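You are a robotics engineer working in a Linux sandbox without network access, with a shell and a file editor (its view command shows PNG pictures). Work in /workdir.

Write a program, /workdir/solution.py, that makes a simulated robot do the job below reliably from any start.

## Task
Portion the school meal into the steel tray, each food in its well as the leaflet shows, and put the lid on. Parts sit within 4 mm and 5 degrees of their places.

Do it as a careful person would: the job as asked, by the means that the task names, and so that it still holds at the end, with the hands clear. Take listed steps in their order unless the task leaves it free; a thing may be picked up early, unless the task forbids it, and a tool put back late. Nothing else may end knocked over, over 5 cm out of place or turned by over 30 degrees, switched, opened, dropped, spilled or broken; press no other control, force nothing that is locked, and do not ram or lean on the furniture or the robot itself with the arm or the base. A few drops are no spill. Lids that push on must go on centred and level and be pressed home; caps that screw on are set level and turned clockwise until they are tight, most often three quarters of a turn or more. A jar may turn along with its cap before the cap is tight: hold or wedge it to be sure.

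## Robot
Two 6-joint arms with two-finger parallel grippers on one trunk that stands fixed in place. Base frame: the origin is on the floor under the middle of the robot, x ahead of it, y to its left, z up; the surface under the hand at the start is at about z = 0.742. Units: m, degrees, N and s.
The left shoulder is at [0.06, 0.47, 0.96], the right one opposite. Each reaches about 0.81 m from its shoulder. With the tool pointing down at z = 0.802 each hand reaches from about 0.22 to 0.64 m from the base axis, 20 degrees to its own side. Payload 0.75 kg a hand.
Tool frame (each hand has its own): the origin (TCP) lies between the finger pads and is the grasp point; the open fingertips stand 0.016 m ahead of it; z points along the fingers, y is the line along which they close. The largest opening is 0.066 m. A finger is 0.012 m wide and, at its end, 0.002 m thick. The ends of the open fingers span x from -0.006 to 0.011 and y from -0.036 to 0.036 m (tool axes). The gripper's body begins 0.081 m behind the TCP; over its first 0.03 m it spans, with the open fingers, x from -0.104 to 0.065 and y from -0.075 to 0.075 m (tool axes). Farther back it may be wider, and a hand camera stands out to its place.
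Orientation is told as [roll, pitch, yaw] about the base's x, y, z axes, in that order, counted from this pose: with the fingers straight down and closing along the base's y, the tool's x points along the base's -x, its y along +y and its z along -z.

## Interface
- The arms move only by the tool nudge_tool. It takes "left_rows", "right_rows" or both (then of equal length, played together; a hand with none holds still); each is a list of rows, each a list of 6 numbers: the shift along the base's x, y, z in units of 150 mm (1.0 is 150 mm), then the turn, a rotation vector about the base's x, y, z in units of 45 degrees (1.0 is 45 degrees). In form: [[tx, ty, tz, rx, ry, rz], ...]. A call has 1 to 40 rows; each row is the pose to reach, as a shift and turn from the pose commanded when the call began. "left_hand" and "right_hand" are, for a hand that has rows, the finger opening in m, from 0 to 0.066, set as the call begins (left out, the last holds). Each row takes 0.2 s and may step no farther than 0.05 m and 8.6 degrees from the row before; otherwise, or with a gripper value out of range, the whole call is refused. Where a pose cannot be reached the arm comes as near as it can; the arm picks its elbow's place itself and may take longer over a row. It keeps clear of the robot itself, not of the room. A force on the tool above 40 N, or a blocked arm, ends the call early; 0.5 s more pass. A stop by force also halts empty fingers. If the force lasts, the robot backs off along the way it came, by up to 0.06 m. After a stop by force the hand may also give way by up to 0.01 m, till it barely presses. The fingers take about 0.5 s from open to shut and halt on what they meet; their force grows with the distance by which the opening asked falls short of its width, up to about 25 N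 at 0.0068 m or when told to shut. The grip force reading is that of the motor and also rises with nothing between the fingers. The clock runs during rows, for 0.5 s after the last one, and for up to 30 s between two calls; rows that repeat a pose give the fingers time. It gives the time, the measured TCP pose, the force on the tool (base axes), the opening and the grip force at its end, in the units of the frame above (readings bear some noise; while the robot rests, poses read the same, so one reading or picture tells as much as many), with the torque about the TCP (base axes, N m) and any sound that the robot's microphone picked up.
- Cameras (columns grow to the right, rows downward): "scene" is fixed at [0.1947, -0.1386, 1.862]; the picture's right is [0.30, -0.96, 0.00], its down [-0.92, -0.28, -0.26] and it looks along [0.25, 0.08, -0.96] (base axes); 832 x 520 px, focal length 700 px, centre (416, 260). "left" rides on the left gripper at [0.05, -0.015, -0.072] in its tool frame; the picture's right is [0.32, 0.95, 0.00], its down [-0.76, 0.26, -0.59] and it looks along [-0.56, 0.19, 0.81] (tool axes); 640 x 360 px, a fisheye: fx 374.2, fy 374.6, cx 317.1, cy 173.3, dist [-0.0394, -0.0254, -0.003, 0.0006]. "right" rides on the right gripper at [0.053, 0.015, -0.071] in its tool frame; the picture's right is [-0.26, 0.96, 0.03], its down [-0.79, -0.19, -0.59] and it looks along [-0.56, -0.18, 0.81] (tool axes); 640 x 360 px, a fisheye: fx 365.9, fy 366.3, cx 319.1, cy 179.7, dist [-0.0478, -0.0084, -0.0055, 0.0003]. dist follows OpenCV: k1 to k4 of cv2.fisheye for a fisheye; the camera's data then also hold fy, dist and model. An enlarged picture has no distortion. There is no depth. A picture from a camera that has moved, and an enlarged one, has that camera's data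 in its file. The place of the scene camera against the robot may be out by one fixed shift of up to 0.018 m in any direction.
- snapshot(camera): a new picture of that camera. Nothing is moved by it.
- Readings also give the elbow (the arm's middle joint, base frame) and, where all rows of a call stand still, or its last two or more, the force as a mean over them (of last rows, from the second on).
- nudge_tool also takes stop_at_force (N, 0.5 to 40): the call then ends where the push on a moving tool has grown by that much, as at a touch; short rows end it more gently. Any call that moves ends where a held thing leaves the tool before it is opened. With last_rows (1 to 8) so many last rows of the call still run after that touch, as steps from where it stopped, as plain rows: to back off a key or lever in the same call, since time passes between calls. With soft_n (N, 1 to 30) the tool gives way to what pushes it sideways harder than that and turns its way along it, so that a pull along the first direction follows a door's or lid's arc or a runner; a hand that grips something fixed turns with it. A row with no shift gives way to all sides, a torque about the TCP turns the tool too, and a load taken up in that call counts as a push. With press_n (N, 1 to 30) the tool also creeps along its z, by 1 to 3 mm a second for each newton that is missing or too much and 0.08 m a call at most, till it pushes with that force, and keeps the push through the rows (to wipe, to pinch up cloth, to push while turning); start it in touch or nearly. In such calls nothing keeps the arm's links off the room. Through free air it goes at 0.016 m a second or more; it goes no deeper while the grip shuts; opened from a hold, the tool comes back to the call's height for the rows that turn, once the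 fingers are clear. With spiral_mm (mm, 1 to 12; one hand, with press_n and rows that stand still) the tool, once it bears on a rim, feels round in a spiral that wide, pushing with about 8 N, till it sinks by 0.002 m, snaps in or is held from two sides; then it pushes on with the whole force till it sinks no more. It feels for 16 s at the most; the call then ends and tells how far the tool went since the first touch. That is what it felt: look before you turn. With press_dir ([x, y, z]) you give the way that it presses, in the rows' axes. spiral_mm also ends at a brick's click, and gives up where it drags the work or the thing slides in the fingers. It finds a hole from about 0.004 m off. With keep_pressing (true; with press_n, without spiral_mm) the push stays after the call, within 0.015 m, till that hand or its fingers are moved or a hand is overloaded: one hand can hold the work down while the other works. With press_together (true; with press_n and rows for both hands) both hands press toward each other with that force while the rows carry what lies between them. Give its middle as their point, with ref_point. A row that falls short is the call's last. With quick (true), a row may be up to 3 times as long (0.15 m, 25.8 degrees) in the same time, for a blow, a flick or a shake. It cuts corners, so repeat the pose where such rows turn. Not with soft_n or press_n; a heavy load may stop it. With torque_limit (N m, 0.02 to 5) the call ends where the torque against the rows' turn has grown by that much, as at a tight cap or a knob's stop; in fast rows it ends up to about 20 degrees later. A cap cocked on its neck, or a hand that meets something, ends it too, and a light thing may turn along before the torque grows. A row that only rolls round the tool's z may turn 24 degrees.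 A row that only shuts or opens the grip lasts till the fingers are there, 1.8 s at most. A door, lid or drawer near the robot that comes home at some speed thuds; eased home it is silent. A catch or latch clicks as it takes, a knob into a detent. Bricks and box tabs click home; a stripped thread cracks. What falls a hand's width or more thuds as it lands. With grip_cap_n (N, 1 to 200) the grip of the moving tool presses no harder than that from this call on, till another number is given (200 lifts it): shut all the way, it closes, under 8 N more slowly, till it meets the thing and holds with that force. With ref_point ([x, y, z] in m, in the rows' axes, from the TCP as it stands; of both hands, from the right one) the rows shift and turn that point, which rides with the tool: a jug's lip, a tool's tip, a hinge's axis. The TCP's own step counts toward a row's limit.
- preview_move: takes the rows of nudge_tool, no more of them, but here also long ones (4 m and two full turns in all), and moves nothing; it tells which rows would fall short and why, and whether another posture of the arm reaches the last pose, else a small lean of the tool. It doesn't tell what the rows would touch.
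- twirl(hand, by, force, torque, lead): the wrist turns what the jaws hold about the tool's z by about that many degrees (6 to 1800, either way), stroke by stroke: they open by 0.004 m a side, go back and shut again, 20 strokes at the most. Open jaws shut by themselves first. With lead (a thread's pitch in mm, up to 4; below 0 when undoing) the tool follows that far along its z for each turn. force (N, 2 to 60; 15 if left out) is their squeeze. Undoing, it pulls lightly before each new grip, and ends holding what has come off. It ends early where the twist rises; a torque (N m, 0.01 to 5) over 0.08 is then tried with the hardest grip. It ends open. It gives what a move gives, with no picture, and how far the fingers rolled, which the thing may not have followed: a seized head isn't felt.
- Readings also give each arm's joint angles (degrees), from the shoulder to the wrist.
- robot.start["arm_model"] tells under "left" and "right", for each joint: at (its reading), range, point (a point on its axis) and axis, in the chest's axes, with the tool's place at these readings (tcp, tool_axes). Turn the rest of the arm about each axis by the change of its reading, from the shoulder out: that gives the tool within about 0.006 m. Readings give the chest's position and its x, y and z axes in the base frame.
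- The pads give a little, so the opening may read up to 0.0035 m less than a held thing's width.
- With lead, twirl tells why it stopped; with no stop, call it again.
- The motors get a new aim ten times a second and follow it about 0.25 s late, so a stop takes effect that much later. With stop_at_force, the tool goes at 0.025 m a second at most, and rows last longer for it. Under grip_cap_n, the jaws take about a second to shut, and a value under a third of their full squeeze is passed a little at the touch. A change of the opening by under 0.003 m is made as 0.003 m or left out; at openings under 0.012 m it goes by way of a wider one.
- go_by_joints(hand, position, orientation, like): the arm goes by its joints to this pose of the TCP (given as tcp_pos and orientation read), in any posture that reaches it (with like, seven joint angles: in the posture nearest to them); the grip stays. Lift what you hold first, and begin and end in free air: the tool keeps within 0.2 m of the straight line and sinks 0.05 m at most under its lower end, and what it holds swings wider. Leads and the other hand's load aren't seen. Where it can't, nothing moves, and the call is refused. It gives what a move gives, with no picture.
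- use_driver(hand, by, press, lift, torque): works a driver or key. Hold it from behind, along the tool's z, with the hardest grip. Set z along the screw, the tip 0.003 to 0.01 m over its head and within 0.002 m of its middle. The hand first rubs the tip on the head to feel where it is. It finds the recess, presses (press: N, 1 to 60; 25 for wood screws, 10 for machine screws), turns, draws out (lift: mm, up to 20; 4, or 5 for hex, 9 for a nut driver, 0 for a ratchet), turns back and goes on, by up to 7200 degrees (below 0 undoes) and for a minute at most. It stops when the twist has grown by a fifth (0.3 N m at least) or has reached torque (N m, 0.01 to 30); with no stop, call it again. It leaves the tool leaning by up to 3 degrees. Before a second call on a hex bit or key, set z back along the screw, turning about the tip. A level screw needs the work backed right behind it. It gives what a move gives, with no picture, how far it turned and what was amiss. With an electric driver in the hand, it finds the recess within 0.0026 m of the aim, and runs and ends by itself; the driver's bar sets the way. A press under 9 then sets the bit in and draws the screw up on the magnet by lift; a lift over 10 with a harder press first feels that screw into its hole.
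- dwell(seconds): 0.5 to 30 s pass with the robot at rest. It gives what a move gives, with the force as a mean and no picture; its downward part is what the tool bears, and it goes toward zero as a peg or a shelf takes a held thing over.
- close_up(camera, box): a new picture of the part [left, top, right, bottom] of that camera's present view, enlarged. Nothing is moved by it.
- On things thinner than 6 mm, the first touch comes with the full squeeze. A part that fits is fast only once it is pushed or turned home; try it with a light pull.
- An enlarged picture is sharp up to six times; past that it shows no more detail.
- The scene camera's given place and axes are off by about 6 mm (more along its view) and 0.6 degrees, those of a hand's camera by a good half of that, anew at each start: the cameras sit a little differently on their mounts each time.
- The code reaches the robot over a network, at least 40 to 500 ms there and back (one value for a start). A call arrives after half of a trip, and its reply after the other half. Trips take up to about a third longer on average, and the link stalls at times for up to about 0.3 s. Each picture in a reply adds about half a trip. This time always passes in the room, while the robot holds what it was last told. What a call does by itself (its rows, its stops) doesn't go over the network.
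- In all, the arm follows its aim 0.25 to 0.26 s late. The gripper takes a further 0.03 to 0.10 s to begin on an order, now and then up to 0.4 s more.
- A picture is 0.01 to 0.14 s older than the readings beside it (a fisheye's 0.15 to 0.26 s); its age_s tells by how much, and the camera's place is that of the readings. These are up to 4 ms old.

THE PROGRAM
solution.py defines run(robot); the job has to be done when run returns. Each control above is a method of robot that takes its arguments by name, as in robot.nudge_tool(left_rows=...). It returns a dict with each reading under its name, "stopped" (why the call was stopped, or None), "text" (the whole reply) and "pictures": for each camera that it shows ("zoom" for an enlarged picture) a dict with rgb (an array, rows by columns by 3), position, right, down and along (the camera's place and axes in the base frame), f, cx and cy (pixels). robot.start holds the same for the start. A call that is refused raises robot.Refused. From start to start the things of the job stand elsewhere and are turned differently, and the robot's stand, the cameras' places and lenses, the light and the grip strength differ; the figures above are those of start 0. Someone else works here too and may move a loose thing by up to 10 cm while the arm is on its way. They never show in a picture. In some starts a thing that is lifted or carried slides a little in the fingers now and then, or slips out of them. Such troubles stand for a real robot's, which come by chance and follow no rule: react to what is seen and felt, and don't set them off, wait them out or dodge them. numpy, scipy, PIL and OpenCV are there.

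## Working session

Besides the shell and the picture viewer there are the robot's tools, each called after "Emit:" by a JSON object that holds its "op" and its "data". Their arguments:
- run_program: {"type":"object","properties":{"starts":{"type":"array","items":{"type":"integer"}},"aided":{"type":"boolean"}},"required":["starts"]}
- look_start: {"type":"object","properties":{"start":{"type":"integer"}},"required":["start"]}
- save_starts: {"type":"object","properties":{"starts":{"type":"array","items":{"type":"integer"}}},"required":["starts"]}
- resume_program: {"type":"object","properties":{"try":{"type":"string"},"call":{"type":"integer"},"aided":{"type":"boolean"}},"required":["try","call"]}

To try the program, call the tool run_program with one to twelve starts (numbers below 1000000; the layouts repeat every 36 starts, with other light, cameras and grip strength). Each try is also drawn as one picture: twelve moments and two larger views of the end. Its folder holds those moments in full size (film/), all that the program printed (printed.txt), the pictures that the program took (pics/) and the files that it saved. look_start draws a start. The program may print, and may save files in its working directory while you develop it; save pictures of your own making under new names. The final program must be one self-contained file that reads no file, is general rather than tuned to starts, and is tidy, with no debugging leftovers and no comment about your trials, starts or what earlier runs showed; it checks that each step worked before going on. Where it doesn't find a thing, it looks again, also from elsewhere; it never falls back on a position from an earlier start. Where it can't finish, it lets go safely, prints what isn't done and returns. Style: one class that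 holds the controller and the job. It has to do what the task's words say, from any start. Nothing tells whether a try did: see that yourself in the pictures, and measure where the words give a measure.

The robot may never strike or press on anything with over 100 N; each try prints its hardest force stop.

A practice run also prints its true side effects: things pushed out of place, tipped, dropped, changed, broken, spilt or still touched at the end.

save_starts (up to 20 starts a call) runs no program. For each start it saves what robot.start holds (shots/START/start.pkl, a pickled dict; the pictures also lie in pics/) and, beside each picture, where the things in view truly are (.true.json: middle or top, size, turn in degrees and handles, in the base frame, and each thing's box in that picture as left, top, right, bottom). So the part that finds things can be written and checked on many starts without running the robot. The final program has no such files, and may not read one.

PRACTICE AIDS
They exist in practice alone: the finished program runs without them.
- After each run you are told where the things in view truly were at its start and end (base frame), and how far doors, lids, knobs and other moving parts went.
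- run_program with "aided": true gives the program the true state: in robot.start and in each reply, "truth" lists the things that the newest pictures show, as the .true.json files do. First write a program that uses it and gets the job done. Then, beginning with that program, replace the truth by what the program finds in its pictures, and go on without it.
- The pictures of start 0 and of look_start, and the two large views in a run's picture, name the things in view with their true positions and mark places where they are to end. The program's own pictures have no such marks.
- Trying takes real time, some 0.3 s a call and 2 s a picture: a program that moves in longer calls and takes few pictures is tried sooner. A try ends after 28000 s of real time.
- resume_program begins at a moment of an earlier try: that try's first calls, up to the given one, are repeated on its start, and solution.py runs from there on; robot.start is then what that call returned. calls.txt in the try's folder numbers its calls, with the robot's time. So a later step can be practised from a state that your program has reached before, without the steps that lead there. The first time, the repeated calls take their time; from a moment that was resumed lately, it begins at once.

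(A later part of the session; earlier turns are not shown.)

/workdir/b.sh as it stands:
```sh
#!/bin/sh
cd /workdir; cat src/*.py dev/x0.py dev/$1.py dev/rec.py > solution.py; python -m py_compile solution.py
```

```bash
cd /workdir && cat src/g_lid.py src/h_run.py; cat dev/x0.py dev/x5.py dev/x7.py dev/rec.py
```

```text
    # ------------------------------------------------------------------------------- the lid

    def seats(self):
        """The two poses in which the lid sits on the tray."""
        return self.tray.pose @ level(0, 0, (RIM - SKIRT) * self.tray.scale, np.array([0, 180]))

    def lid_ways(self):
        """The ways in which the right hand can take the lid and put it on, cheapest first."""
        grips = lid_grips(self.lid)
        taking = self.lid.pose @ np.array([[taking_lid(g, p) for p in TAKING] for g in grips])
        leaving = np.array([[leaving_lid(g, p) for p in LEAVING] for g in grips])
        self.chart(self.lid)
        paint(self.skyline, underside(self.lid, 1.12), int(1000 * body(self.lid)[:, 2].max()))
        costs = [self.sequence_costs(taking, flipped) for flipped in (False, True)]
        for chart in self.charts:
            paint(chart, underside(self.lid, 0.85), int(1000 * (self.lid.pose[2, 3] + SKIRT)))
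            paint(chart, underside(self.tray, 1.08), int(self.ground.min()))
        ways = []
        for flipped, seat in product((False, True), self.seats()):
            take, leave = costs[flipped], self.sequence_costs(seat @ leaving, flipped)
            for i in np.flatnonzero(np.isfinite(take.min(1) + leave.min(1))):
                first, last = taking[i, take[i].argmin(), -1], seat @ leaving[i, leave[i].argmin(), 0]
                held = thing_at('lid', inv(holding_lid(grips[i])), 1.06 * self.lid.scale)
                first = shift(z=0.04) @ first
                joints = self.joints_for('right', self.raised(np.array([first] + between(first, last, 8)), held), flipped)
                turning = np.abs(np.diff(joints, axis=0)).max()
                if in_range(joints).all() and turning < 36:
                    ways.append(SimpleNamespace(
                        cost=grips[i].cost + take[i].min() + leave[i].min() + turning / 4, grip=grips[i],
                        seat=seat, flipped=flipped, taking=TAKING[take[i].argmin()],
                        leaving=LEAVING[leave[i].argmin()]))
        return sorted(ways, key=lambda way: way.cost)

    def lid_cost(self):
        """How hard it is to put the lid on, given that its stand may bar some of the ways."""
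        return np.mean(([way.cost for way in self.lid_ways()] + [200] * 8)[:8])

    def sequence_costs(self, poses, flipped):
        """The cost of each sequence of poses, by grip and pitch."""
        joints = self.joints_for('right', np.concatenate([poses, shift(z=0.05) @ poses], 2), flipped)
        steady = ((np.abs(np.diff(joints, axis=2)).max((2, 3)) < 60) & in_range(joints).all(2)
                  & (np.abs(joints[..., 4]).min(2) > 14))
        exact, lower = (self.effort('right', shift(z=-sag) @ poses, WIDE, flipped).max(2) for sag in (0, 0.009))
        return np.where(steady, np.clip(lower, exact, exact + 50) + [0, 6, 22], np.inf)

    def way_under_lid(self, views):
        """Looks under the lid till it finds a place that its stand leaves free; the hand waits there."""
        plan_middle = [*self.lid.pose[:2, 3], self.tray.pose[2, 3]]
        strip = np.transpose(grid(np.linspace(0, BITE + 0.012, 15), np.linspace(-0.02, 0.02, 11), [0]))
        ways, views, last = self.lid_ways(), [without(view, [self.lid]) for view in views], None
        if not ways:
            raise RuntimeError('the lid is out of reach')
        for _ in range(8):
            plan = plan_view(views, plan_middle, (0.2, 0.2), 0.002)
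            bare = np.max([np.where(trust > 0, likeness(rgb, 'table') > 0.5, -1)
                           for rgb, trust in plan.layers], 0)
            for way in ways:
                points = carry(self.lid.pose @ way.grip.edge @ turn('z', way.grip.heading), strip)
                under = bare[tuple(((points - plan.points[0, 0])[:, :2] / plan.cell).astype(int).T)]
                way.risk = 300 * np.mean(under == 0) + 30 * np.mean(under < 0)
            way = min(ways, key=lambda way: way.cost + way.risk - 5 * (way is last))
            self.say('under', way.cost, way.risk, last and last.risk, way.grip.edge[:2, 3], way.grip.heading, way.grip.roll, way.flipped, way.taking, way.leaving) #DEV
            if way is last:
                return way
            before = self.lid.pose @ taking_lid(way.grip, way.taking)[0]
            self.chart()
            self.travel('right', before, flipped=way.flipped, opening=WIDE)
            self.settle('right', before, 0.002)
            self.say('before', difference(before, self.pose('right'))) #DEV
            views.append(without(self.picture('right'), [self.lid]))
            last = way
        raise RuntimeError('no free place was found under the lid')

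    def see_held_lid(self):
        """Sees by the scene camera how the lid lies in the hand."""
        held = self.held['right']
        lid = thing_at('lid', self.pose('right') @ held.pose, held.scale)
        view = self.look('scene', middle_of(lid), 0.21)
        for reach in (0.015, 0.04):
            seen = fit(lid, [view], np.array([0.3, 0.3, 0.1, 60, 60, 140, 0]) * reach, reach)
            self.note(lid, seen, view) #DEV
            if seen.match > 0.52 and self.gap('right') > 0.002:
                held.pose = inv(self.pose('right')) @ seen.pose
                return
        raise RuntimeError('the lid has slipped')

    def carry_lid(self, goal):
        """Moves the hand that holds the lid straight on, till it is above a pose."""
        poses = np.array([self.pose('right')] + between(self.pose('right'), goal, 24))
        self.glide('right', *self.raised(poses, self.held['right']), step=0.02, hold=3)

    def fetch_lid(self, way):
        """Takes the lid and leans it on the tray's far rim; if that fails, it goes back on its stand."""
        before, under, bearing = self.lid.pose @ taking_lid(way.grip, way.taking)
        self.confirm(self.lid)
        self.glide('right', under, step=0.008)
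        self.glide('right', bearing, step=0.005)
        self.set_fingers('right', 0, hold=7, grip_cap_n=7)
        self.set_fingers('right', 0, grip_cap_n=200)
        self.say('shut', self.gap('right'), self.reading['right_grip_force'], difference(bearing, self.pose('right'))) #DEV
        held = self.held['right'] = thing_at('lid', inv(holding_lid(way.grip)), self.lid.scale)
        goal = shift(*OVERSHOOT * (way.seat @ way.grip.edge)[:3, 0]) @ way.seat @ hinged(way.grip, way.leaving)
        try:
            self.glide('right', shift(z=0.04) @ bearing, step=0.006, hold=2)
            self.see_held_lid()
            self.confirm(self.tray)
            self.carry_lid(goal @ inv(held.pose))
            for _ in range(2):
                self.see_held_lid()
                self.settle('right', shift(z=0.024) @ goal @ inv(held.pose), 0.0015, 3)
            self.glide('right', goal @ inv(held.pose), step=0.004)
        except RuntimeError:
            if self.gap('right') > 0.002:
                self.carry_lid(shift(z=0.04) @ bearing)
                self.glide('right', bearing, step=0.006)
                self.held['right'] = None
                self.set_fingers('right', WIDE)
                self.glide('right', under, before, step=0.006)
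            raise

    def lower_lid(self, way):
        """Draws the lid back till its skirt hooks on the far rim, and lets it down off the finger."""
        _, lowered, at_rim, clear = way.seat @ leaving_lid(way.grip, way.leaving)
        outward = -(way.seat @ way.grip.edge)[:3, 0]
        paint(self.ground, underside(self.lid, 0.9), int(1000 * (self.lid.pose[2, 3] + SKIRT)))
        self.lid.pose, self.held['right'] = way.seat, None
        self.chart()
        self.peek('down') #DEV
        self.glide('right', shift(*(OVERSHOOT + 0.011) * outward) @ self.pose('right'), step=0.003)
        self.peek('hooked') #DEV
        self.set_fingers('right', 0.02)
        self.set_fingers('right', WIDE)
        self.settle('right', lowered, 0.002, 2, step=0.004)
        self.peek('low') #DEV
        self.glide('right', at_rim, step=0.004)
        self.peek('rim') #DEV
        for further in (0, 0.025, 0.05):
            self.glide('right', shift(*further * outward) @ clear, step=0.004, hold=2)
            seen = fit(self.lid, [self.look('scene', middle_of(self.lid), 0.23)],
                       (0.02, 0.02, 0.002, 0, 0, 3, 0), 0.05)
            self.note(self.lid, seen, None) #DEV
            self.lid.pose = seen.pose
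            if (seen.pose - way.seat)[:3, 3] @ outward < further + 0.022:
                break
        self.peek('out') #DEV
        self.chart()

    def point_at(self, points):
        """Brings the shut right hand over the first of these points; gives its handiest poses at them."""
        yaw, lean = grid(np.arange(0, 360, 15), np.arange(-42, 43, 6))
        poses = shift(*points.T)[:, None] @ turn('z', yaw) @ TOOL_DOWN @ turn('y', lean)
        cost = self.effort('right', shift(z=0.016) @ poses[0], 0) + (lean / 6) ** 2
        if not np.isfinite(cost.min()):
            raise RuntimeError('the hand does not reach the lid')
        poses = poses[:, cost.argmin()]
        self.travel('right', poses[0], opening=0, grip_cap_n=200)
        self.settle('right', shift(z=0.022) @ poses[0], 0.002)
        return poses

    def press_on(self, point, force):
        """Presses down on the lid with about this force; gives the height of the fingertips then."""
        pose, = self.point_at(point[None])
        for depth in np.arange(0, 0.03, 0.003):
            self.glide('right', shift(z=-depth) @ pose, step=0.004)
            height = carry(self.pose('right'), hand_points(0))[:, 2].min()
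            if height - point[2] + depth > 0.005 and self.reading['right_contact_force'][2] > force:
                break
        self.say('proud', height - point[2], depth, self.reading['right_contact_force'][2]) #DEV
        self.glide('right', shift(z=0.03) @ pose)
        return height

    def press_lid(self):
        """Presses the lid home. A lid that rides on the rim is lowest on the side that overhangs,
        and is pushed in from there."""
        for _ in range(6):
            self.refind('right', self.lid)
            if not lies_in(self.lid, self.tray):
                break
            self.lid.pose[2, 3] = self.seats()[0, 2, 3]
            self.chart()
            self.peek('press') #DEV
            half = half_size(self.lid)
            corners = np.array([[1, 1, 0], [-1, 1, 0], [-1, -1, 0], [1, -1, 0]])
            spots = carry(self.lid.pose, corners * (half - 0.04) + [0, 0, half[2]])
            proud = np.array([self.press_on(spot, 8) - spot[2] for spot in spots])
            if np.abs(proud).max() < 0.004 and np.ptp(proud) < 0.0028:
                self.press_on(spots.mean(0), 20)
                self.peek('home') #DEV
                return
            side = (corners + np.roll(corners, 1, 0))[np.argmin(proud + np.roll(proud, 1))] / 2
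            overhang = max(-side @ (inv(self.lid.pose) @ self.tray.pose)[:3, 3], 0)
            start, end = self.point_at(carry(self.lid.pose, side * (half + [[0.022], [-overhang - 0.004]])
                                             - [0, 0, 0.002]))
            self.glide('right', start, end, step=0.004)
            self.glide('right', shift(z=0.04) @ start)
        raise RuntimeError('the lid does not sit on the tray')

    # ------------------------------------------------------------------------------- the job

    def set_up(self):
        views = self.calibrate()
        self.find_vessels(views)
        near = [view for view in views + self.inspect('right', middle_of(self.tray), 0.23)
                if view.camera != 'scene']
        tray = fit(self.tray, steep_views(near, self.tray), (0.004, 0.004, 0.006, 0, 0, 1, 0.02), 0.006,
                   [self.lid])
        self.find_vessels(views, tray.pose[2, 3])
        self.say('tray', tray.pose[2, 3], tray.scale, tray.match, self.true(tray)['size'][1] / 0.285 if self.true(tray) else 0) #DEV
        self.tray = tray
        self.pan_home = self.pan.pose

    def serve(self, course):
        """Brings one food to its place, and sets it again while it lies there too inexactly."""
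        kind, limits = MENU[course][0], [0.9, 0.68, 0.72, 0.8, 0.85, 0.9]
        for _ in range(14):
            place = self.place_of(course)
            taken = [self.place_of(other) for other in range(len(MENU)) if other != course]
            wanted = [food for food in self.foods if food.kind == kind
                      and all(misfit(food, pose) > 1.4 for pose in taken)]
            wanted = [food for food in wanted if norm((food.pose - place)[:3, 3]) < 0.04] or wanted
            if any(misfit(food, place) < limits[0] for food in wanted):
                return
            if len(limits) == 1:
                break
            way = self.find_way(wanted, course)
            if way:
                self.transfer(way)
                if lies_in(self.foods[-1], self.tray):
                    limits.pop(0)
        raise RuntimeError(f'the {kind} does not lie in its place')

    def find_way(self, wanted, course):
        """The next transfer toward serving one of these foods; None if a vessel was moved instead."""
        def best_move():
            return cheapest([self.plan_move(food, self.place_of(course)) for food in wanted])
        way = best_move()
        if way.cost > AWKWARD:
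            paths = self.slide_paths(self.pan, PAN_TURNS)
            if self.improve(self.pan, paths, self.fetching_costs(paths[:, -1], wanted),
                            lambda: best_move().cost, 12):
                return self.find_in_pan()
            way = cheapest([way, self.plan_room(wanted, self.place_of(course))])
        if way.cost > 2 * AWKWARD:
            paths = self.slide_paths(self.tray, TRAY_TURNS)
            if self.improve(self.tray, paths, self.serving_costs(paths[:, -1], [course]),
                            lambda: best_move().cost):
                return None
        if not np.isfinite(way.cost):
            raise RuntimeError(f'no way was found to serve the {MENU[course][0]}')
        return way

    def portion(self):
        self.survey()
        for _ in range(3):
            if not self.place_tray():
                break
        for course in range(len(MENU)):
            self.serve(course)
        self.survey()
        for course in range(len(MENU)):
            self.serve(course)

    def return_pan(self):
        for _ in range(3):
            if misfit(self.pan, self.pan_home) < 5 and abs(yaw_of(inv(self.pan.pose) @ self.pan_home)) < 18:
                return
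            self.refind('left', self.pan)
            self.slide(self.pan, np.array(between(self.pan.pose, self.pan_home, 8)))
        raise RuntimeError('the pan is not back in its place')

    def cover(self):
        views = self.refind('right', self.lid)
        if not lies_in(self.lid, self.tray):
            self.refind('right', self.tray)
            if self.lid_cost() > 2 * AWKWARD:
                self.improve(self.tray, self.slide_paths(self.tray, TRAY_TURNS), 0, self.lid_cost)
            way = self.way_under_lid(views)
            self.fetch_lid(way)
            self.lower_lid(way)
        self.press_lid()

    def withdraw(self):
        """Sets down what is still held, lets go, and takes both hands away from the work."""
        for hand in HANDS:
            held, self.held[hand] = self.held[hand], None
            if held and self.gap(hand) > 0.002:
                points = carry(self.pose(hand), np.r_[body(held), hand_points(self.gap(hand))])
                room = np.min(points[:, 2] - self.charts[1][cells(points)] / 1000)
                self.glide(hand, shift(z=-max(room, 0)) @ self.pose(hand))
            if self.skyline is not None and np.abs(self.joints(hand) - PARKED).max() > 5:
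                self.set_fingers(hand, max(self.gap(hand) + 0.008, 0.035))
                self.park(hand)
                self.jump(hand, PARKED)

    def persist(self, step, tries):
        """Does a step, beginning it anew after any trouble; tells whether it got done."""
        for _ in range(tries):
            try:
                self.withdraw()
                step()
                return True
            except (RuntimeError, ValueError, self.robot.Refused) as trouble:
                print(f'Trouble: {trouble}')
                self.mishaps.append(self.errand)
        return False

    def run(self):
        ready = self.persist(self.set_up, 3)
        portioned = ready and self.persist(self.portion, 12)
        tidy = not ready or self.persist(self.return_pan, 3)
        covered = portioned and self.persist(self.cover, 6)
        clear = self.persist(self.withdraw, 3)
        steps = {'portioning the food': portioned, 'putting the pan back': tidy,
                 'putting the lid on': covered, 'clearing the hands': clear}
        undone = [name for name, done in steps.items() if not done]
        print('Not done: ' + ', '.join(undone) if undone else 'The meal is packed.')

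class Base(MealPacker):
    NAMES={'tray':'school meal tray','lid':'school meal tray lid','pan':'serving pan','rice':'rice round','corn':'corn cob piece','tempeh':'tempeh block','melon':'watermelon piece','drumstick':'fried drumstick'}
    YAW0={'tray':90,'lid':90,'pan':90,'melon':90}
    tally=[];extra=[];G=None;out=None
    def say(s,*a):
        f=lambda x:(np.round(x*[1e3,1e3,1e3,1,1,1],1).tolist() if x.shape==(6,) else x.round(4).tolist()) if isinstance(x,np.ndarray) else round(float(x),4) if isinstance(x,(float,np.floating)) else x
        s.out=s.out or open('say.txt','w');print(len(s.robot.log)-1,*map(f,a),file=s.out,flush=True)
    def true(s,t):
        for e in s.robot.log[::-1]:
            if e[0] in('close_up','snapshot','start'):
                c=[x for x in e[2].get('truth',[]) if x['name']==s.NAMES[t.kind]]
                return min(c,key=lambda x:norm(x['centre']-middle_of(t))) if c else None
    def tpose(s,t):
        x=s.true(t)
        return None if x is None else level(*x['centre'],x['yaw']+s.YAW0.get(t.kind,0))@shift(z=-half_size(t)[2]/2)
    def note(s,guess,seen,view):
        s.extra.append((len(s.robot.log)-1,dict(vars(guess)),dict(vars(seen))))
        p=s.tpose(guess);e='-'
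        if p is not None:
            if guess.kind=='tray' and view is None:s.G=shift(*(seen.pose-p)[:3,3])
            e=difference(seen.pose,p if s.G is None else s.G@p);e[5]=wrap(yaw_of(p)-yaw_of(seen.pose),PERIOD[guess.kind])*(PERIOD[guess.kind]>15);e[3:5]=s.true(guess)['tilt'],0
        s.say('  see',guess.kind,'m%.2f s%.2f'%(seen.match,seen.seen),difference(guess.pose,seen.pose),'err',e)
    def peek(s,tag):
        if 'truth' not in s.robot.start:return
        s.look('scene',middle_of(s.tray),.24);l,t=s.tpose(s.lid),s.tpose(s.tray)
        if l is None or t is None:return
        rel=difference(np.eye(4),inv(t)@l);rel[5]=wrap(rel[5],180);rel[3]=s.true(s.lid)['tilt']
        s.say(tag,rel,'tray',difference(s.tray.pose,s.G@t))
    def survey(s):
        s.say('survey');super().survey()
        if not hasattr(s,'saved'):s.saved=1;_pk.dump({k:v for k,v in vars(s).items() if k not in('robot','charts','skyline','extra','out')},open('world.pkl','wb'))
    def persist(s,step,tries):
        def f():
            try:step()
            except Exception as e:s.say('TROUBLE',repr(e),[(x.name,x.lineno) for x in _tb.extract_tb(e.__traceback__)][1:]);raise
        return super().persist(f,tries)

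class Dev(Base):pass

class Dev(Base):
    def portion(s):
        s.survey();s.place_tray();rng=np.random.default_rng(int(1e6*s.tray.pose[0,3]))
        for c in range(8):
            for _ in range(3):
                way=s.find_way([f for f in s.foods if f.kind==MENU[c][0] and not hasattr(f,'gone')],c)
                if way and (lies_in(thing_at('rice',way.goal),s.tray) or rng.random()<.25):break
                if way:
                    s.missing=lambda:[];s.transfer(way);del s.missing
            h=way.hand;s.pick(way);held=s.held[h]
            P=s.arch(h,s.joints_for(h,way.goal@inv(held.pose)));k=min(int(rng.uniform(0,1.25)*len(P)),len(P)-1)
            s.glide(h,*P[:k+1],step=.035);s.set_fingers(h,s.gap(h)+.006);s.held[h]=None
            f=thing_at(held.kind,s.pose(h)@held.pose,held.scale);s.glide(h,shift(z=.04)@s.pose(h),opening=WIDE);s.park(h)
            s.scene_pictures();t=s.true(f)
            if t is None:s.say('lost',f.kind);continue
            f.pose=s.G@s.tpose(f);f.gone=1;s.foods.append(f);s.chart()
            s.say('dropped',f.kind,k/len(P),np.array(t['centre']),t['tilt'],t['foot_top_z'][0]-(inv(s.G)@s.tray.pose)[2,3],bool(lies_in(f,s.tray)),bool(lies_in(f,s.pan)))
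            s.inspect(h,middle_of(f),.09)
        s.find_in_pan=lambda:None
    def find_in_pan(s):
        if not s.foods:super().find_in_pan()
    def run(s):s.set_up();s.portion()

import pickle as _pk, traceback as _tb
LIMIT=globals().get('LIMIT',1150)
class Rec:
    def __init__(s,robot):
        s._r=robot;s.start=robot.start;s.Refused=robot.Refused;s.log=[('start',{},s._pack(robot.start))];s.last=robot.start;s.truth=robot.start.get('truth',[])
    def _pack(s,r):
        r=dict(r);r['pictures']={k:dict(c,rgb=cv2.imencode('.png',np.asarray(c['rgb']))[1]) for k,c in r.get('pictures',{}).items()};return r
    def __getattr__(s,n):
        def f(**kw):
            if len(s.log)>LIMIT:raise SystemError('call limit')
            try:r=getattr(s._r,n)(**kw)
            except s.Refused as e:
                s.log.append((n,kw,str(e)));print('REFUSED',len(s.log)-1,n,e);raise
            s.log.append((n,kw,s._pack(r)));s.last=r
            if r.get('stopped'):print('STOP',len(s.log)-1,r['stopped'])
            return r
        return f
def run(robot):
    rec=Rec(robot);m=Dev(rec)
    try:m.run()
    except Exception:print(_tb.format_exc()[-700:])
    finally:_pk.dump(dict(log=rec.log,errors=m.errors,extra=m.extra,tally=m.tally),open('log.pkl','wb'))
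def thing(r,name,k=0):
    t=[x for x in r['truth'] if x['name']==name]
    return t[k] if len(t)>k else None
```

```bash
cd /workdir && cp -r src v/src_c8a && ./b.sh x5 && cat s.sh && cat dev/t46.py | head -40
```

```text
#!/bin/sh
# compact view of say.txt: s.sh run from to [pattern]
awk -v a=$2 -v b=$3 '$1>=a&&$1<=b' /workdir/runs/$1/say.txt | grep -E "${4:-.}" | sed -E 's/, / /g; s/-?0\.0\b/0/g; s/\.0\b//g; s/ +see//; s/ 0 0 0\]/]/g' | cut -c1-170
"""per release in the tray: true error in tray axes before > after (x y yaw), by kind"""
from off import *
def tp(r,k,sc):return tthing(SimpleNamespace(truth=r.get('truth',[])),k,sc)
R={}
for d in sys.argv[2:]:
    D=slim(d);L=D['log'];X=[(c,SimpleNamespace(**b)) for c,a,b in D['extra']];sc=[b.scale for c,b in X if b.kind=='tray'][0]
    for line in open(d+'/say.txt'):
        w=line.split()
        if w[1]=='==':kind=w[2];h=w[3];cost=float(w[4])
        if w[1]=='down' and 'tray' not in line:
            i=int(w[0]);E=[]
            for j in(i,i+3):
                T=tp(L[j][2],'tray',sc)
                if not T or not tp(L[j][2],kind,sc):break
                f=min(tp(L[j][2],kind,sc),key=lambda f:norm(middle_of(f)-L[i][2][h+'_tcp_pos']));r=inv(T[0].pose)@f.pose
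                e=min((1e3*r[:2,3]-sc*np.array([x,y]) for k,x,y,z in MENU if k==kind),key=norm);E.append([*e,wrap(yaw_of(r),PERIOD[kind])*(PERIOD[kind]>15)])
            if len(E)==2 and norm(E[0][:2])<20:R.setdefault(kind,[]).append((d.split('t')[-1]+'/%d'%i,np.array(E)))
for k,r in R.items():
    A=np.array([e for _,e in r]);print(k,len(r),'before',A[:,0].mean(0).round(1),A[:,0].std(0).round(1),'after',A[:,1].mean(0).round(1),A[:,1].std(0).round(1))
    print('   ',' | '.join('%s %.0f %.0f %.0f>%.0f %.0f %.0f'%(n,*e.ravel()) for n,e in r if max(norm(e[1,:2])/4,abs(e[1,2])/5)>float(sys.argv[1])).replace('-0','0'))
```

Emit:
{"op": "run_program", "data": {"starts": [144,169,179,165,173,149], "aided": true}}

```text
start 144: the program ran to its end; ended at 3341 s after 1150 calls; force stops 0; side effects: wj cover is still touched; picture: runs/032_start144/film.png
truly, at the start (base frame, m): school meal tray middle [0.436, -0.109, 0.765], turned -79.0 degrees; rice round middle [0.406, 0.309, 0.765], turned -38.0 degrees; rice round middle [0.41, 0.203, 0.765], turned 122.0 degrees; rice round middle [0.399, 0.138, 0.765], turned -16.0 degrees; tempeh block middle [0.484, 0.287, 0.755], turned 138.0 degrees; tempeh block middle [0.478, 0.216, 0.755], turned -167.0 degrees; fried drumstick middle [0.582, 0.239, 0.762], turned -34.0 degrees; corn cob piece middle [0.483, 0.148, 0.764], turned 17.0 degrees; watermelon piece middle [0.571, 0.16, 0.758], turned -85.0 degrees; school meal tray lid middle [0.431, -0.378, 0.797], turned 15.0 degrees; serving pan middle [0.49, 0.214, 0.754], turned -95.0 degrees; lid stand middle [0.429, -0.365, 0.769], turned -100.0 degrees; leaflet middle [0.762, -0.149, 0.886], turned -99.0 degrees
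truly, at the end (base frame, m): school meal tray middle [0.373, -0.15, 0.765], turned -90.0 degrees; rice round middle [0.473, -0.19, 0.764], turned -128.0 degrees; rice round middle [0.379, -0.192, 0.764], turned -102.0 degrees; rice round middle [0.423, -0.189, 0.764], turned -167.0 degrees; tempeh block middle [0.373, -0.1, 0.754], turned -1.0 degrees; tempeh block middle [0.374, -0.098, 0.77], turned 0.0 degrees; fried drumstick middle [0.462, -0.097, 0.761], turned 1.0 degrees; corn cob piece middle [0.288, -0.101, 0.763], turned 8.0 degrees; watermelon piece middle [0.291, -0.192, 0.757], turned -89.0 degrees; school meal tray lid middle [0.376, -0.131, 0.791], turned 90.0 degrees; lid stand middle [0.425, -0.368, 0.769], turned -101.0 degrees; serving pan middle [0.486, 0.213, 0.754], turned -96.0 degrees
Trouble: the lid does not sit on the tray
~~~~^^^^^^^^^
  File "solution.py", line 1709, in press_on
    self.glide('right', shift(z=-depth) @ pose, step=0.004)
    ~~~~~~~~~~^^^^^^^^^^^^^^^^^^^^^^^^^^^^^^^^^^^^^^^^^^^^^
  File "solution.py", line 852, in glide
    self.send(hand, forward(hand, aims + self.bias[hand]), hold=hold, **options)
    ~~~~~~~~~^^^^^^^^^^^^^^^^^^^^^^^^^^^^^^^^^^^^^^^^^^^^^^^^^^^^^^^^^^^^^^^^^^^
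  File "solution.py", line 815, in send
    self.reading = self.robot.nudge_tool(**options)
                   ~~~~~~~~~~~~~~~~~~~~~^^^^^^^^^^^
  File "solution.py", line 1911, in f
    if len(s.log)>LIMIT:raise SystemError('call limit')
                        ^^^^^^^^^^^^^^^^^^^^^^^^^^^^^^^
SystemError: call limit

start 169: the program ran to its end; ended at 2223 s after 782 calls; force stops 0; side effects: none; picture: runs/032_start169/film.png
truly, at the start (base frame, m): school meal tray middle [0.371, -0.255, 0.771], turned 144.0 degrees; rice round middle [0.383, 0.153, 0.771], turned 67.0 degrees; rice round middle [0.363, 0.083, 0.771], turned -66.0 degrees; rice round middle [0.359, 0.02, 0.771], turned -50.0 degrees; tempeh block middle [0.487, 0.157, 0.761], turned -53.0 degrees; tempeh block middle [0.439, 0.073, 0.761], turned 157.0 degrees; fried drumstick middle [0.553, -0.024, 0.768], turned 164.0 degrees; corn cob piece middle [0.43, -0.001, 0.77], turned -148.0 degrees; watermelon piece middle [0.574, 0.119, 0.765], turned -114.0 degrees; school meal tray lid middle [0.312, -0.535, 0.803], turned 168.0 degrees; serving pan middle [0.463, 0.068, 0.76], turned -103.0 degrees
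truly, at the end (base frame, m): school meal tray middle [0.455, -0.249, 0.771], turned 170.0 degrees; rice round middle [0.398, -0.338, 0.77], turned 47.0 degrees; rice round middle [0.414, -0.247, 0.77], turned 152.0 degrees; rice round middle [0.406, -0.292, 0.77], turned -90.0 degrees; tempeh block middle [0.506, -0.259, 0.76], turned -101.0 degrees; tempeh block middle [0.502, -0.26, 0.777], turned 78.0 degrees; corn cob piece middle [0.518, -0.174, 0.77], turned 59.0 degrees; watermelon piece middle [0.43, -0.163, 0.764], turned 171.0 degrees; school meal tray lid middle [0.458, -0.248, 0.795], turned 170.0 degrees; lid stand middle [0.307, -0.55, 0.775], turned -93.0 degrees
Trouble: the rice does not lie as it was put
Trouble: the melon does not lie as it was put
The meal is packed.

start 179: the program ran to its end; ended at 1914 s after 746 calls; force stops 0; side effects: none; picture: runs/032_start179/film.png
truly, at the start (base frame, m): school meal tray middle [0.477, -0.246, 0.76], turned -5.0 degrees; rice round middle [0.43, 0.182, 0.761], turned -158.0 degrees; rice round middle [0.421, 0.077, 0.761], turned 138.0 degrees; rice round middle [0.427, 0.004, 0.761], turned 66.0 degrees; tempeh block middle [0.484, 0.19, 0.751], turned -84.0 degrees; tempeh block middle [0.501, 0.12, 0.751], turned -7.0 degrees; fried drumstick middle [0.59, 0.041, 0.757], turned 109.0 degrees; corn cob piece middle [0.511, 0.039, 0.76], turned -77.0 degrees; watermelon piece middle [0.605, 0.167, 0.754], turned -164.0 degrees; school meal tray lid middle [0.416, -0.62, 0.792], turned 32.0 degrees; serving pan middle [0.509, 0.106, 0.75], turned -90.0 degrees
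truly, at the end (base frame, m): school meal tray middle [0.469, -0.246, 0.76], turned -6.0 degrees; rice round middle [0.52, -0.156, 0.76], turned -156.0 degrees; rice round middle [0.51, -0.246, 0.76], turned -13.0 degrees; rice round middle [0.514, -0.2, 0.76], turned 55.0 degrees; tempeh block middle [0.42, -0.241, 0.766], turned -98.0 degrees; tempeh block middle [0.419, -0.241, 0.75], turned -98.0 degrees; fried drumstick middle [0.428, -0.157, 0.756], turned 84.0 degrees; corn cob piece middle [0.41, -0.326, 0.759], turned -102.0 degrees; watermelon piece middle [0.501, -0.331, 0.753], turned -6.0 degrees; school meal tray lid middle [0.469, -0.244, 0.784], turned -6.0 degrees; lid stand middle [0.416, -0.62, 0.765], turned -92.0 degrees
Trouble: the drumstick does not lie as it was put
The meal is packed.

start 165: the program ran to its end; ended at 1665 s after 662 calls; force stops 0; side effects: none; picture: runs/032_start165/film.png
truly, at the start (base frame, m): school meal tray middle [0.4, -0.249, 0.767], turned 3.0 degrees; rice round middle [0.339, 0.164, 0.768], turned -122.0 degrees; rice round middle [0.404, 0.019, 0.768], turned -89.0 degrees; rice round middle [0.323, 0.042, 0.768], turned 8.0 degrees; tempeh block middle [0.422, 0.18, 0.758], turned 168.0 degrees; tempeh block middle [0.437, 0.091, 0.758], turned -5.0 degrees; fried drumstick middle [0.529, 0.131, 0.764], turned -159.0 degrees; corn cob piece middle [0.33, 0.103, 0.767], turned 100.0 degrees; watermelon piece middle [0.488, 0.031, 0.761], turned 46.0 degrees; school meal tray lid middle [0.388, -0.56, 0.799], turned 2.0 degrees; serving pan middle [0.422, 0.09, 0.757], turned -94.0 degrees
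truly, at the end (base frame, m): school meal tray middle [0.405, -0.219, 0.767], turned 2.0 degrees; rice round middle [0.444, -0.12, 0.767], turned -116.0 degrees; rice round middle [0.446, -0.215, 0.767], turned -57.0 degrees; rice round middle [0.445, -0.167, 0.767], turned -23.0 degrees; tempeh block middle [0.359, -0.221, 0.757], turned 91.0 degrees; tempeh block middle [0.355, -0.22, 0.773], turned -89.0 degrees; fried drumstick middle [0.353, -0.134, 0.763], turned 92.0 degrees; corn cob piece middle [0.36, -0.305, 0.766], turned 71.0 degrees; watermelon piece middle [0.45, -0.298, 0.76], turned 3.0 degrees; school meal tray lid middle [0.407, -0.219, 0.791], turned 2.0 degrees; lid stand middle [0.373, -0.569, 0.771], turned -90.0 degrees
The meal is packed.

start 173: the program ran to its end; ended at 2336 s after 867 calls; force stops 0; side effects: none; picture: runs/032_start173/film.png
truly, at the start (base frame, m): school meal tray middle [0.575, -0.215, 0.767], turned 80.0 degrees; rice round middle [0.418, 0.26, 0.767], turned -102.0 degrees; rice round middle [0.431, 0.192, 0.767], turned -155.0 degrees; rice round middle [0.454, 0.08, 0.767], turned -135.0 degrees; tempeh block middle [0.505, 0.284, 0.757], turned -8.0 degrees; tempeh block middle [0.526, 0.179, 0.757], turned 41.0 degrees; fried drumstick middle [0.622, 0.274, 0.763], turned 118.0 degrees; corn cob piece middle [0.527, 0.103, 0.766], turned -179.0 degrees; watermelon piece middle [0.628, 0.135, 0.76], turned 104.0 degrees; school meal tray lid middle [0.609, -0.426, 0.799], turned -102.0 degrees; serving pan middle [0.531, 0.185, 0.756], turned -82.0 degrees
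truly, at the end (base frame, m): school meal tray middle [0.487, -0.177, 0.767], turned 89.0 degrees; rice round middle [0.484, -0.134, 0.766], turned 170.0 degrees; rice round middle [0.391, -0.133, 0.766], turned -53.0 degrees; rice round middle [0.436, -0.133, 0.766], turned 170.0 degrees; tempeh block middle [0.487, -0.224, 0.772], turned 179.0 degrees; tempeh block middle [0.486, -0.227, 0.756], turned 179.0 degrees; fried drumstick middle [0.402, -0.226, 0.763], turned 178.0 degrees; watermelon piece middle [0.568, -0.134, 0.759], turned 92.0 degrees; school meal tray lid middle [0.489, -0.175, 0.791], turned -91.0 degrees
The meal is packed.

start 149: the program ran to its end; ended at 1605 s after 580 calls; force stops 0; side effects: none; picture: runs/032_start149/film.png
truly, at the start (base frame, m): school meal tray middle [0.375, -0.368, 0.771], turned -145.0 degrees; rice round middle [0.406, 0.073, 0.771], turned -120.0 degrees; rice round middle [0.369, 0.021, 0.771], turned 148.0 degrees; rice round middle [0.333, -0.069, 0.771], turned 22.0 degrees; tempeh block middle [0.489, 0.043, 0.761], turned -53.0 degrees; tempeh block middle [0.463, -0.037, 0.761], turned -170.0 degrees; fried drumstick middle [0.604, -0.023, 0.767], turned 74.0 degrees; corn cob piece middle [0.427, -0.112, 0.77], turned 130.0 degrees; watermelon piece middle [0.545, -0.095, 0.764], turned 78.0 degrees; school meal tray lid middle [0.318, -0.631, 0.805], turned -2.0 degrees; serving pan middle [0.476, -0.028, 0.759], turned -107.0 degrees; leaflet middle [0.733, -0.393, 0.886], turned -94.0 degrees
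truly, at the end (base frame, m): school meal tray middle [0.433, -0.337, 0.771], turned -112.0 degrees; rice round middle [0.51, -0.415, 0.771], turned 175.0 degrees; rice round middle [0.466, -0.397, 0.771], turned 95.0 degrees; rice round middle [0.422, -0.378, 0.771], turned -31.0 degrees; tempeh block middle [0.454, -0.288, 0.777], turned 156.0 degrees; tempeh block middle [0.454, -0.29, 0.76], turned 154.0 degrees; fried drumstick middle [0.537, -0.322, 0.767], turned -23.0 degrees; corn cob piece middle [0.371, -0.255, 0.77], turned -161.0 degrees; watermelon piece middle [0.34, -0.345, 0.764], turned -112.0 degrees; school meal tray lid middle [0.436, -0.337, 0.796], turned 68.0 degrees; lid stand middle [0.318, -0.649, 0.776], turned -116.0 degrees
Trouble: the rice does not lie as it was put
The meal is packed.
```

```bash
cd /workdir && ls runs/032_start144 && cat runs/032_start144/printed.txt | head -5 && ./s.sh 032_start144 0 1200 'under|hooked|low|rim|out|press|proud|home|TROUBLE|slide|improve| down .*tray' | tail -90
```

```text
calls.txt
film
film.png
log.pkl
pics
printed.txt
say.txt
solution.py
world.pkl
Trouble: the lid does not sit on the tray
~~~~^^^^^^^^^
  File "solution.py", line 1709, in press_on
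    self.glide('right', shift(z=-depth) @ pose, step=0.004)
    ~~~~~~~~~~^^^^^^^^^^^^^^^^^^^^^^^^^^^^^^^^^^^^^^^^^^^^^
82 improve tray 534 11 326.696 198.1809
82 slide tray right 2.5703 [-58.5 27.2 0 0 0 -15.8] [0 0.0079 0.029]
98 improve tray 545 12 159.5636 159.5636
295 improve pan 3466 6 287.7762 144.2967
295 slide pan left 38.227 [-58.5 -27.2 0] [-0.1187 -0.1383 0.0103]
320 improve pan 2634 5 122.262 122.262
676 slide pan left 17.401 [54.7 26.8 0 0 0 -1.5] [-0.1187 -0.1383 0.0103]
709 under 67.1473 40.5455 None [-0.04 0.1088] 30 0 False [42 20] [38 20]
714 under 113.4465 8.1818 102.5455 [-0.08 0.1088] 30 0 False [42 20] [38 20]
717 under 113.4465 8.1818 8.1818 [-0.08 0.1088] 30 0 False [42 20] [38 20]
736 down [1.1 18.4 74.5 22 0 0] tray [0 0 0 0 0 -0.3]
738 hooked [0.7 8.2 77.5 22 0 -1] tray [-1 -2 0 0 0 -0.3]
742 low [4.9 13.9 50.5 7 0 2] tray [-1 -2 0 0 0 -0.3]
744 rim [3.6 15.8 42.5 1 0 3] tray [-1 -2 0 0 0 -0.3]
747 out [3.6 15.8 42.5 1 0 3] tray [-1 -2 0 0 0 -0.3]
757 press [3.6 15.8 42.5 1 0 3] tray [-1 -2 0 0 0 -0.3]
761 proud 0.0073 0 10.2
769 proud 0.0058 0.009 10.8
776 proud 0.0031 0.009 8.1
783 proud 0.006 0.009 11
798 press [-2.9 27.9 41.5 1 0 0] tray [-6 -1 0 0 0 -1.3]
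803 proud 0.0055 0.003 10.4
810 proud 0.0055 0.009 12.5
819 proud 0.0026 0.015 9.2
828 proud 0.0019 0.015 9.6
842 press [0.6 17.3 41.5 1 0 0] tray [-7 -15 0 0 0 0.7]
848 proud 0.0053 0.003 10.5
853 proud 0.0056 0.003 8.6
862 proud 0.0028 0.012 8.4
870 proud 0.0023 0.012 12.6
884 press [1.2 17.2 41.5 1 0 0] tray [-8 -27 0 0 0 2.7]
889 proud 0.0055 0 13.3
894 proud 0.0058 0.003 8.3
903 proud 0.0026 0.015 9.6
910 proud 0.0023 0.006 8.9
924 press [2.5 17.3 41.5 1 0 0] tray [-8 -36 0 0 0 3.7]
929 proud 0.0057 0.003 14.3
934 proud 0.0057 0.003 10
942 proud 0.0029 0.012 9.7
949 proud 0.0023 0.009 11.6
963 press [1.8 17.2 41.5 1 0 0] tray [-8 -46 0 0 0 4.7]
968 proud 0.0055 0 8.8
972 proud 0.0057 0 8.3
980 proud 0.0026 0.009 8.6
987 proud 0.0023 0.009 9.8
993 TROUBLE RuntimeError('the lid does not sit on the tray') [('cover' 1825) ('press_lid' 1741)]
1014 press [0.1 17 41.5 1 0 0] tray [-8 -53 0 0 0 5.7]
1018 proud 0.0056 0 11.4
1024 proud 0.0058 0.003 8.3
1032 proud 0.0026 0.009 8.8
1040 proud 0.0025 0.009 11.8
1054 press [1.4 17.1 41.5 1 0 0] tray [-9 -59 0 0 0 6.7]
1060 proud 0.0057 0 10.8
1066 proud 0.0056 0.003 8.7
1074 proud 0.0027 0.012 8.7
1081 proud 0.0022 0.006 9
1094 press [1.7 17 41.5 1 0 0] tray [-9 -66 0 0 0 7.7]
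1098 proud 0.0056 0 12.7
1103 proud 0.0055 0.003 10.1
1111 proud 0.0026 0.012 10
1117 proud 0.0024 0.006 8.9
1130 press [2 17 41.5 1 0 0] tray [-9 -73 0 0 0 8.7]
1134 proud 0.0056 0 13.4
1139 proud 0.0056 0.003 11.6
1146 proud 0.0027 0.009 8.8
1150 TROUBLE SystemError('call limit') [('cover' 1825) ('press_lid' 1730) ('press_on' 1709) ('glide' 852) ('send' 815) ('f' 1911)]
```

```bash
cd /workdir && for r in 169 179 149; do grep -B8 TROUBLE runs/032_start$r/say.txt | sed -E 's/, / /g; s/-?0\.0\b/0/g; s/\.0\b//g; s/ +see//; s/ 0 0 0\]/]/g' | cut -c1-150; echo; done; cat dev/off.py
```

```text
201 rice m0.83 s0.74 [0.3 0.3 -0.7 -0.1 0 0] err [-1.1 -0.9 1.3]
208 down [0.1 0.4 -0.1 0.1 0 0.2]
214 tray m0.81 s0.93 [-0.2 -0.3 -0.3] err [0.1 0.5 0.3 0 0 0.4]
215 rice m0.00 s0.00 [0 0 0] err [0.3 0.4 -0.5]
216 rice m0.00 s0.00 [0 0 0] err [0 0 -0.5]
218 tray m0.79 s0.82 [0.4 -0.1 -0.6 0 0 -0.1] err [-0.4 0.6 0.6 0 0 0.5]
219 rice m0.84 s0.57 [0.1 0.1 0] err [-0.2 0.3 -0.5]
220 rice m0.00 s0.00 [0 0 0] err [-0.3 0 -0.5]
220 TROUBLE RuntimeError('the rice does not lie as it was put') [('portion' 1803) ('serve' 1772) ('transfer' 1407)]
--
390 melon m1.00 s0.77 [0 -0.1 -0.3 0 0 -0.2] err [-2 -1.5 0.8 0 0 1]
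393 tray m0.77 s0.67 [0.4 0.9 -0.6 0 0 -0.1] err [-0.1 -0.6 0.6 0 0 0.2]
394 melon m1.00 s0.77 [0.5 -0.1 -0.4 0.2 -0.5 1] err [-0.9 -0.2 0.9 0 0 0.1]
400 down [-0.4 -0.4 1 -0.2 -0.2 -0.3]
406 tray m0.82 s0.85 [0.4 0.3 -0.5 0 0 0.1] err [-0.1 -0.9 0.5]
407 melon m0.00 s0.00 [0 0 0] err [-1.4 -0.3 0.8 0 0 1]
409 tray m0.83 s0.96 [-0.5 -0.2 -0.4] err [0.4 -0.7 0.4]
410 melon m0.00 s0.00 [0 0 0] err [-0.9 -0.1 0.8 0 0 1]
410 TROUBLE RuntimeError('the melon does not lie as it was put') [('portion' 1803) ('serve' 1772) ('transfer' 1407)]

313 drumstick m0.82 s0.74 [-0.1 0.5 0.1 0 0 0.2] err [1.7 -0.4 1 0 0 -1]
317 tray m0.85 s0.88 [-0.9 1.1 0.1 0 0 -0.1] err [0 -0.6 -0.1 0 0 -0.1]
318 drumstick m0.90 s0.73 [-0.1 0.5 2 -0.4 0.1 -0.7] err [0.7 -0.7 -0.5 0 0 0.5]
326 down [-0.5 0 1.1 0.1 -0.2 -0.1]
332 tray m0.90 s0.95 [2.1 0.9 0.4 0 0 -0.3] err [-0.1 -0.3 -0.4 0 0 0.1]
333 drumstick m0.94 s0.47 [-2.3 -1.5 0 0 0 0.7] err [0.9 -1.3 0 0 0 -0.6]
335 tray m0.91 s0.99 [-0.4 -0.2 -0.1] err [0.4 -0.1 0.1 0 0 0.1]
336 drumstick m1.00 s0.38 [-2 -1.7 0 0 0 -1.1] err [1 -0.9 0 0 0 1.1]
336 TROUBLE RuntimeError('the drumstick does not lie as it was put') [('portion' 1803) ('serve' 1772) ('transfer' 1407)]

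126 tray m0.92 s0.84 [-0.1 0.2 0.4 0 0 -0.2] err [0.1 0.1 -0.4 0 0 0.3]
127 rice m0.95 s0.74 [1.3 -0.2 -0.6 -0.1 -0.9 0] err [1.3 1.7 -1.3]
131 down [-0.4 0.3 0.6 0.2 0 -0.1]
137 tray m0.74 s0.84 [-0.2 -0.8 0 0 0 -0.3] err [0.3 1.2 0 0 0 0.4]
138 rice m0.75 s1.00 [0.7 1.3 0] err [1.4 1.2 0.5]
139 rice m0.80 s0.49 [0.3 1.8 0] err [2.3 0.5 0.5]
141 tray m0.86 s0.85 [0.2 0.1 0.3 0 0 0.3] err [0.1 1 -0.3 0 0 0.1]
142 rice m0.00 s0.00 [0 0 0] err [2.1 2.3 0.5]
142 TROUBLE RuntimeError('the rice does not lie as it was put') [('portion' 1803) ('serve' 1772) ('transfer' 1407)]

"""offline helpers: load(run dir) -> (packer with calibration, views, log)"""
import sys,glob,pickle,time,os
os.chdir('/workdir')
exec(compile(''.join(open(f).read() for f in sorted(glob.glob('src/*.py'))),'/workdir/v/all.py','exec'))
open('v/all.py','w').write(''.join(open(f).read() for f in sorted(glob.glob('src/*.py'))))
np.set_printoptions(precision=2,suppress=True,linewidth=170)
def unpack(r):return dict(r,pictures={k:dict(c,rgb=cv2.imdecode(c['rgb'],1)) for k,c in r['pictures'].items()})
class Fake:
    Refused=KeyError
    def close_up(s,**kw):return s.next
def load(d,pick=None):
    D=pickle.load(open(d+'/log.pkl','rb'));L=D['log'];f=Fake();f.start=unpack(L[0][2]);m=MealPacker(f);m.say=m.note=lambda *a:None;m.errors=D['errors'];V=[];m.extra=D.get('extra')
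    for i,(n,kw,r) in enumerate(L):
        if isinstance(r,str):continue
        if 'left_tcp_pos' in r:m.reading=r
        if n=='close_up' and (pick is None or pick(i,len(V))):
            f.next=unpack(r);v=m.picture(kw['camera'],(0,0.1),1);v.call=i;v.truth=r.get('truth');V.append(v)
    m.balance_colours(V[:24])
    return m,[m.develop(v) for v in V],L
def truths(L,name):
    for n,kw,r in L:
        t=[x for x in (r.get('truth',[]) if not isinstance(r,str) else []) if x['name']==name]
        if t:return t
def show(ims,cols,H=None,f='v/a.png'):
    out=[]
    for i in ims:
        i=np.clip(i,0,255).astype(np.uint8);i=cv2.cvtColor(i,cv2.COLOR_GRAY2BGR if i.ndim==2 else cv2.COLOR_RGB2BGR)
        out.append(cv2.resize(i,(i.shape[1]*H//i.shape[0],H),interpolation=cv2.INTER_AREA) if H else i)
    rows=[np.hstack(out[i:i+cols]) for i in range(0,len(out),cols)];W=max(r.shape[1] for r in rows)
    cv2.imwrite(f,np.vstack([np.pad(r,((0,0),(0,W-r.shape[1]),(0,0))) for r in rows]))
def dots(im,uv,col=(255,0,255),r=1):
    for p in np.clip(np.reshape(uv,(-1,2)),-99,9999):cv2.circle(im,(int(round(p[0]*8)),int(round(p[1]*8))),int(r*8),col,-1,cv2.LINE_AA,3)
    return im
if os.path.exists('v/a.png'):os.remove('v/a.png')

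NAMES={'tray':'school meal tray','lid':'school meal tray lid','pan':'serving pan','rice':'rice round','corn':'corn cob piece','tempeh':'tempeh block','melon':'watermelon piece','drumstick':'fried drumstick'}
YAW0={'tray':90,'lid':90,'pan':90,'melon':90}
def true_pose(kind,t):return level(*t['centre'][:2],t['foot_top_z'][0],t['yaw']+YAW0.get(kind,0))
def draw(v,things,im=None,col=(255,0,255)):
    im=np.ascontiguousarray(np.clip(v.rgb,0,255).astype(np.uint8)) if im is None else im
    for t in things:dots(im,project(v,carry(t.pose,outline(v,t,0.004)[0]*t.scale)),col,.7)
    return im
def crop(v,p,r,n=300,things=()):
    z=p-v.pose[:3,3];d=norm(z);z=z/d;x=np.cross(v.pose[:3,1],z);x/=norm(x);y=np.cross(z,x)
    X,Y=np.meshgrid(np.linspace(-r,r,n),np.linspace(-r,r,n));im=v.rgb.clip(0,255).astype(np.uint8)
    im=np.ascontiguousarray(sample(im,project(v,p+X[...,None]*x+Y[...,None]*y)))
    P=np.eye(4);P[:3]=np.c_[x,y,z,v.pose[:3,3]];w=SimpleNamespace(pose=P,centre=np.full(2,n/2-.5),focal=d*n/2/r)
    for t,c in zip(things,[(255,0,255),(0,255,255),(255,255,0)]*5):draw(w,[t],im,c)
    return im
def loadx(d):
    m,V,L=load(d);C={v.call:v for v in V}
    return m,C,L,[(c,SimpleNamespace(**a),SimpleNamespace(**b)) for c,a,b in m.extra]
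def replay(L):
    """per nudge: (call, hand, commanded joint path, measured joints, kw, reading)"""
    m=MealPacker.__new__(MealPacker);m.reading=L[0][2];aim={h:m.read_tcp(h) for h in HANDS};o=[]
    for i,(n,kw,r) in enumerate(L):
        if isinstance(r,str) or n not in('nudge_tool','go_by_joints'):continue
        m.reading=r
        if n=='go_by_joints':aim[kw['hand']]=frame(kw['position'],Rotation.from_euler('xyz',kw['orientation'],degrees=True))@TOOL_DOWN;continue
        h='left' if 'left_rows' in kw else 'right';P=np.array([displaced(aim[h],np.array(x)*np.repeat([.15,45],3)) for x in kw[h+'_rows']]);aim[h]=P[-1]
        o.append((i,h,inverse(h,P,m.flipped(h)),m.joints(h),kw,r))
        if r['stopped']:aim[h]=m.read_tcp(h)
    return o
def slim(d):
    f=d+'/slim.pkl'
    if not os.path.exists(f):
        D=pickle.load(open(d+'/log.pkl','rb'))
        for e in D['log']:
            if not isinstance(e[2],str):
                for c in e[2]['pictures'].values():c['rgb']=None
        pickle.dump(D,open(f,'wb'))
    return pickle.load(open(f,'rb'))
def lazy(d):
    """(m, L, X, view(call)) without decoding all pictures"""
    D=pickle.load(open(d+'/log.pkl','rb'));L=D['log']
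    f=Fake();f.start=unpack(L[0][2]);m=MealPacker(f);m.say=m.note=lambda *a:None;m.errors=D['errors']
    X=[(c,SimpleNamespace(**a),SimpleNamespace(**b)) for c,a,b in D.get('extra') or []]
    def view(i):
        m.reading=next(e[2] for e in L[i::-1] if not isinstance(e[2],str) and 'left_tcp_pos' in e[2])
        f.next=unpack(L[i][2]);v=m.picture(L[i][1]['camera'],(0,0.1),1);v.call=i;v.truth=L[i][2].get('truth');return v
    m.pics=[i for i,e in enumerate(L) if e[0]=='close_up']
    if len(m.errors)!=len(ERROR_SIZE):
        m.errors=0*ERROR_SIZE
        if not os.path.exists(d+'/err.npy'):m.solve_errors([view(i) for i in m.pics[:24]]);np.save(d+'/err.npy',m.errors)
        m.errors=np.load(d+'/err.npy')
    m.balance_colours([view(i) for i in m.pics[:24]])
    return m,L,X,view
def tthing(v,kind,sc):
    return [thing_at(kind,level(*x['centre'],x['yaw']+YAW0.get(kind,0))@shift(z=-half_size(thing_at(kind,np.eye(4),sc))[2]/2),sc) for x in v.truth if x['name']==NAMES[kind]]
```

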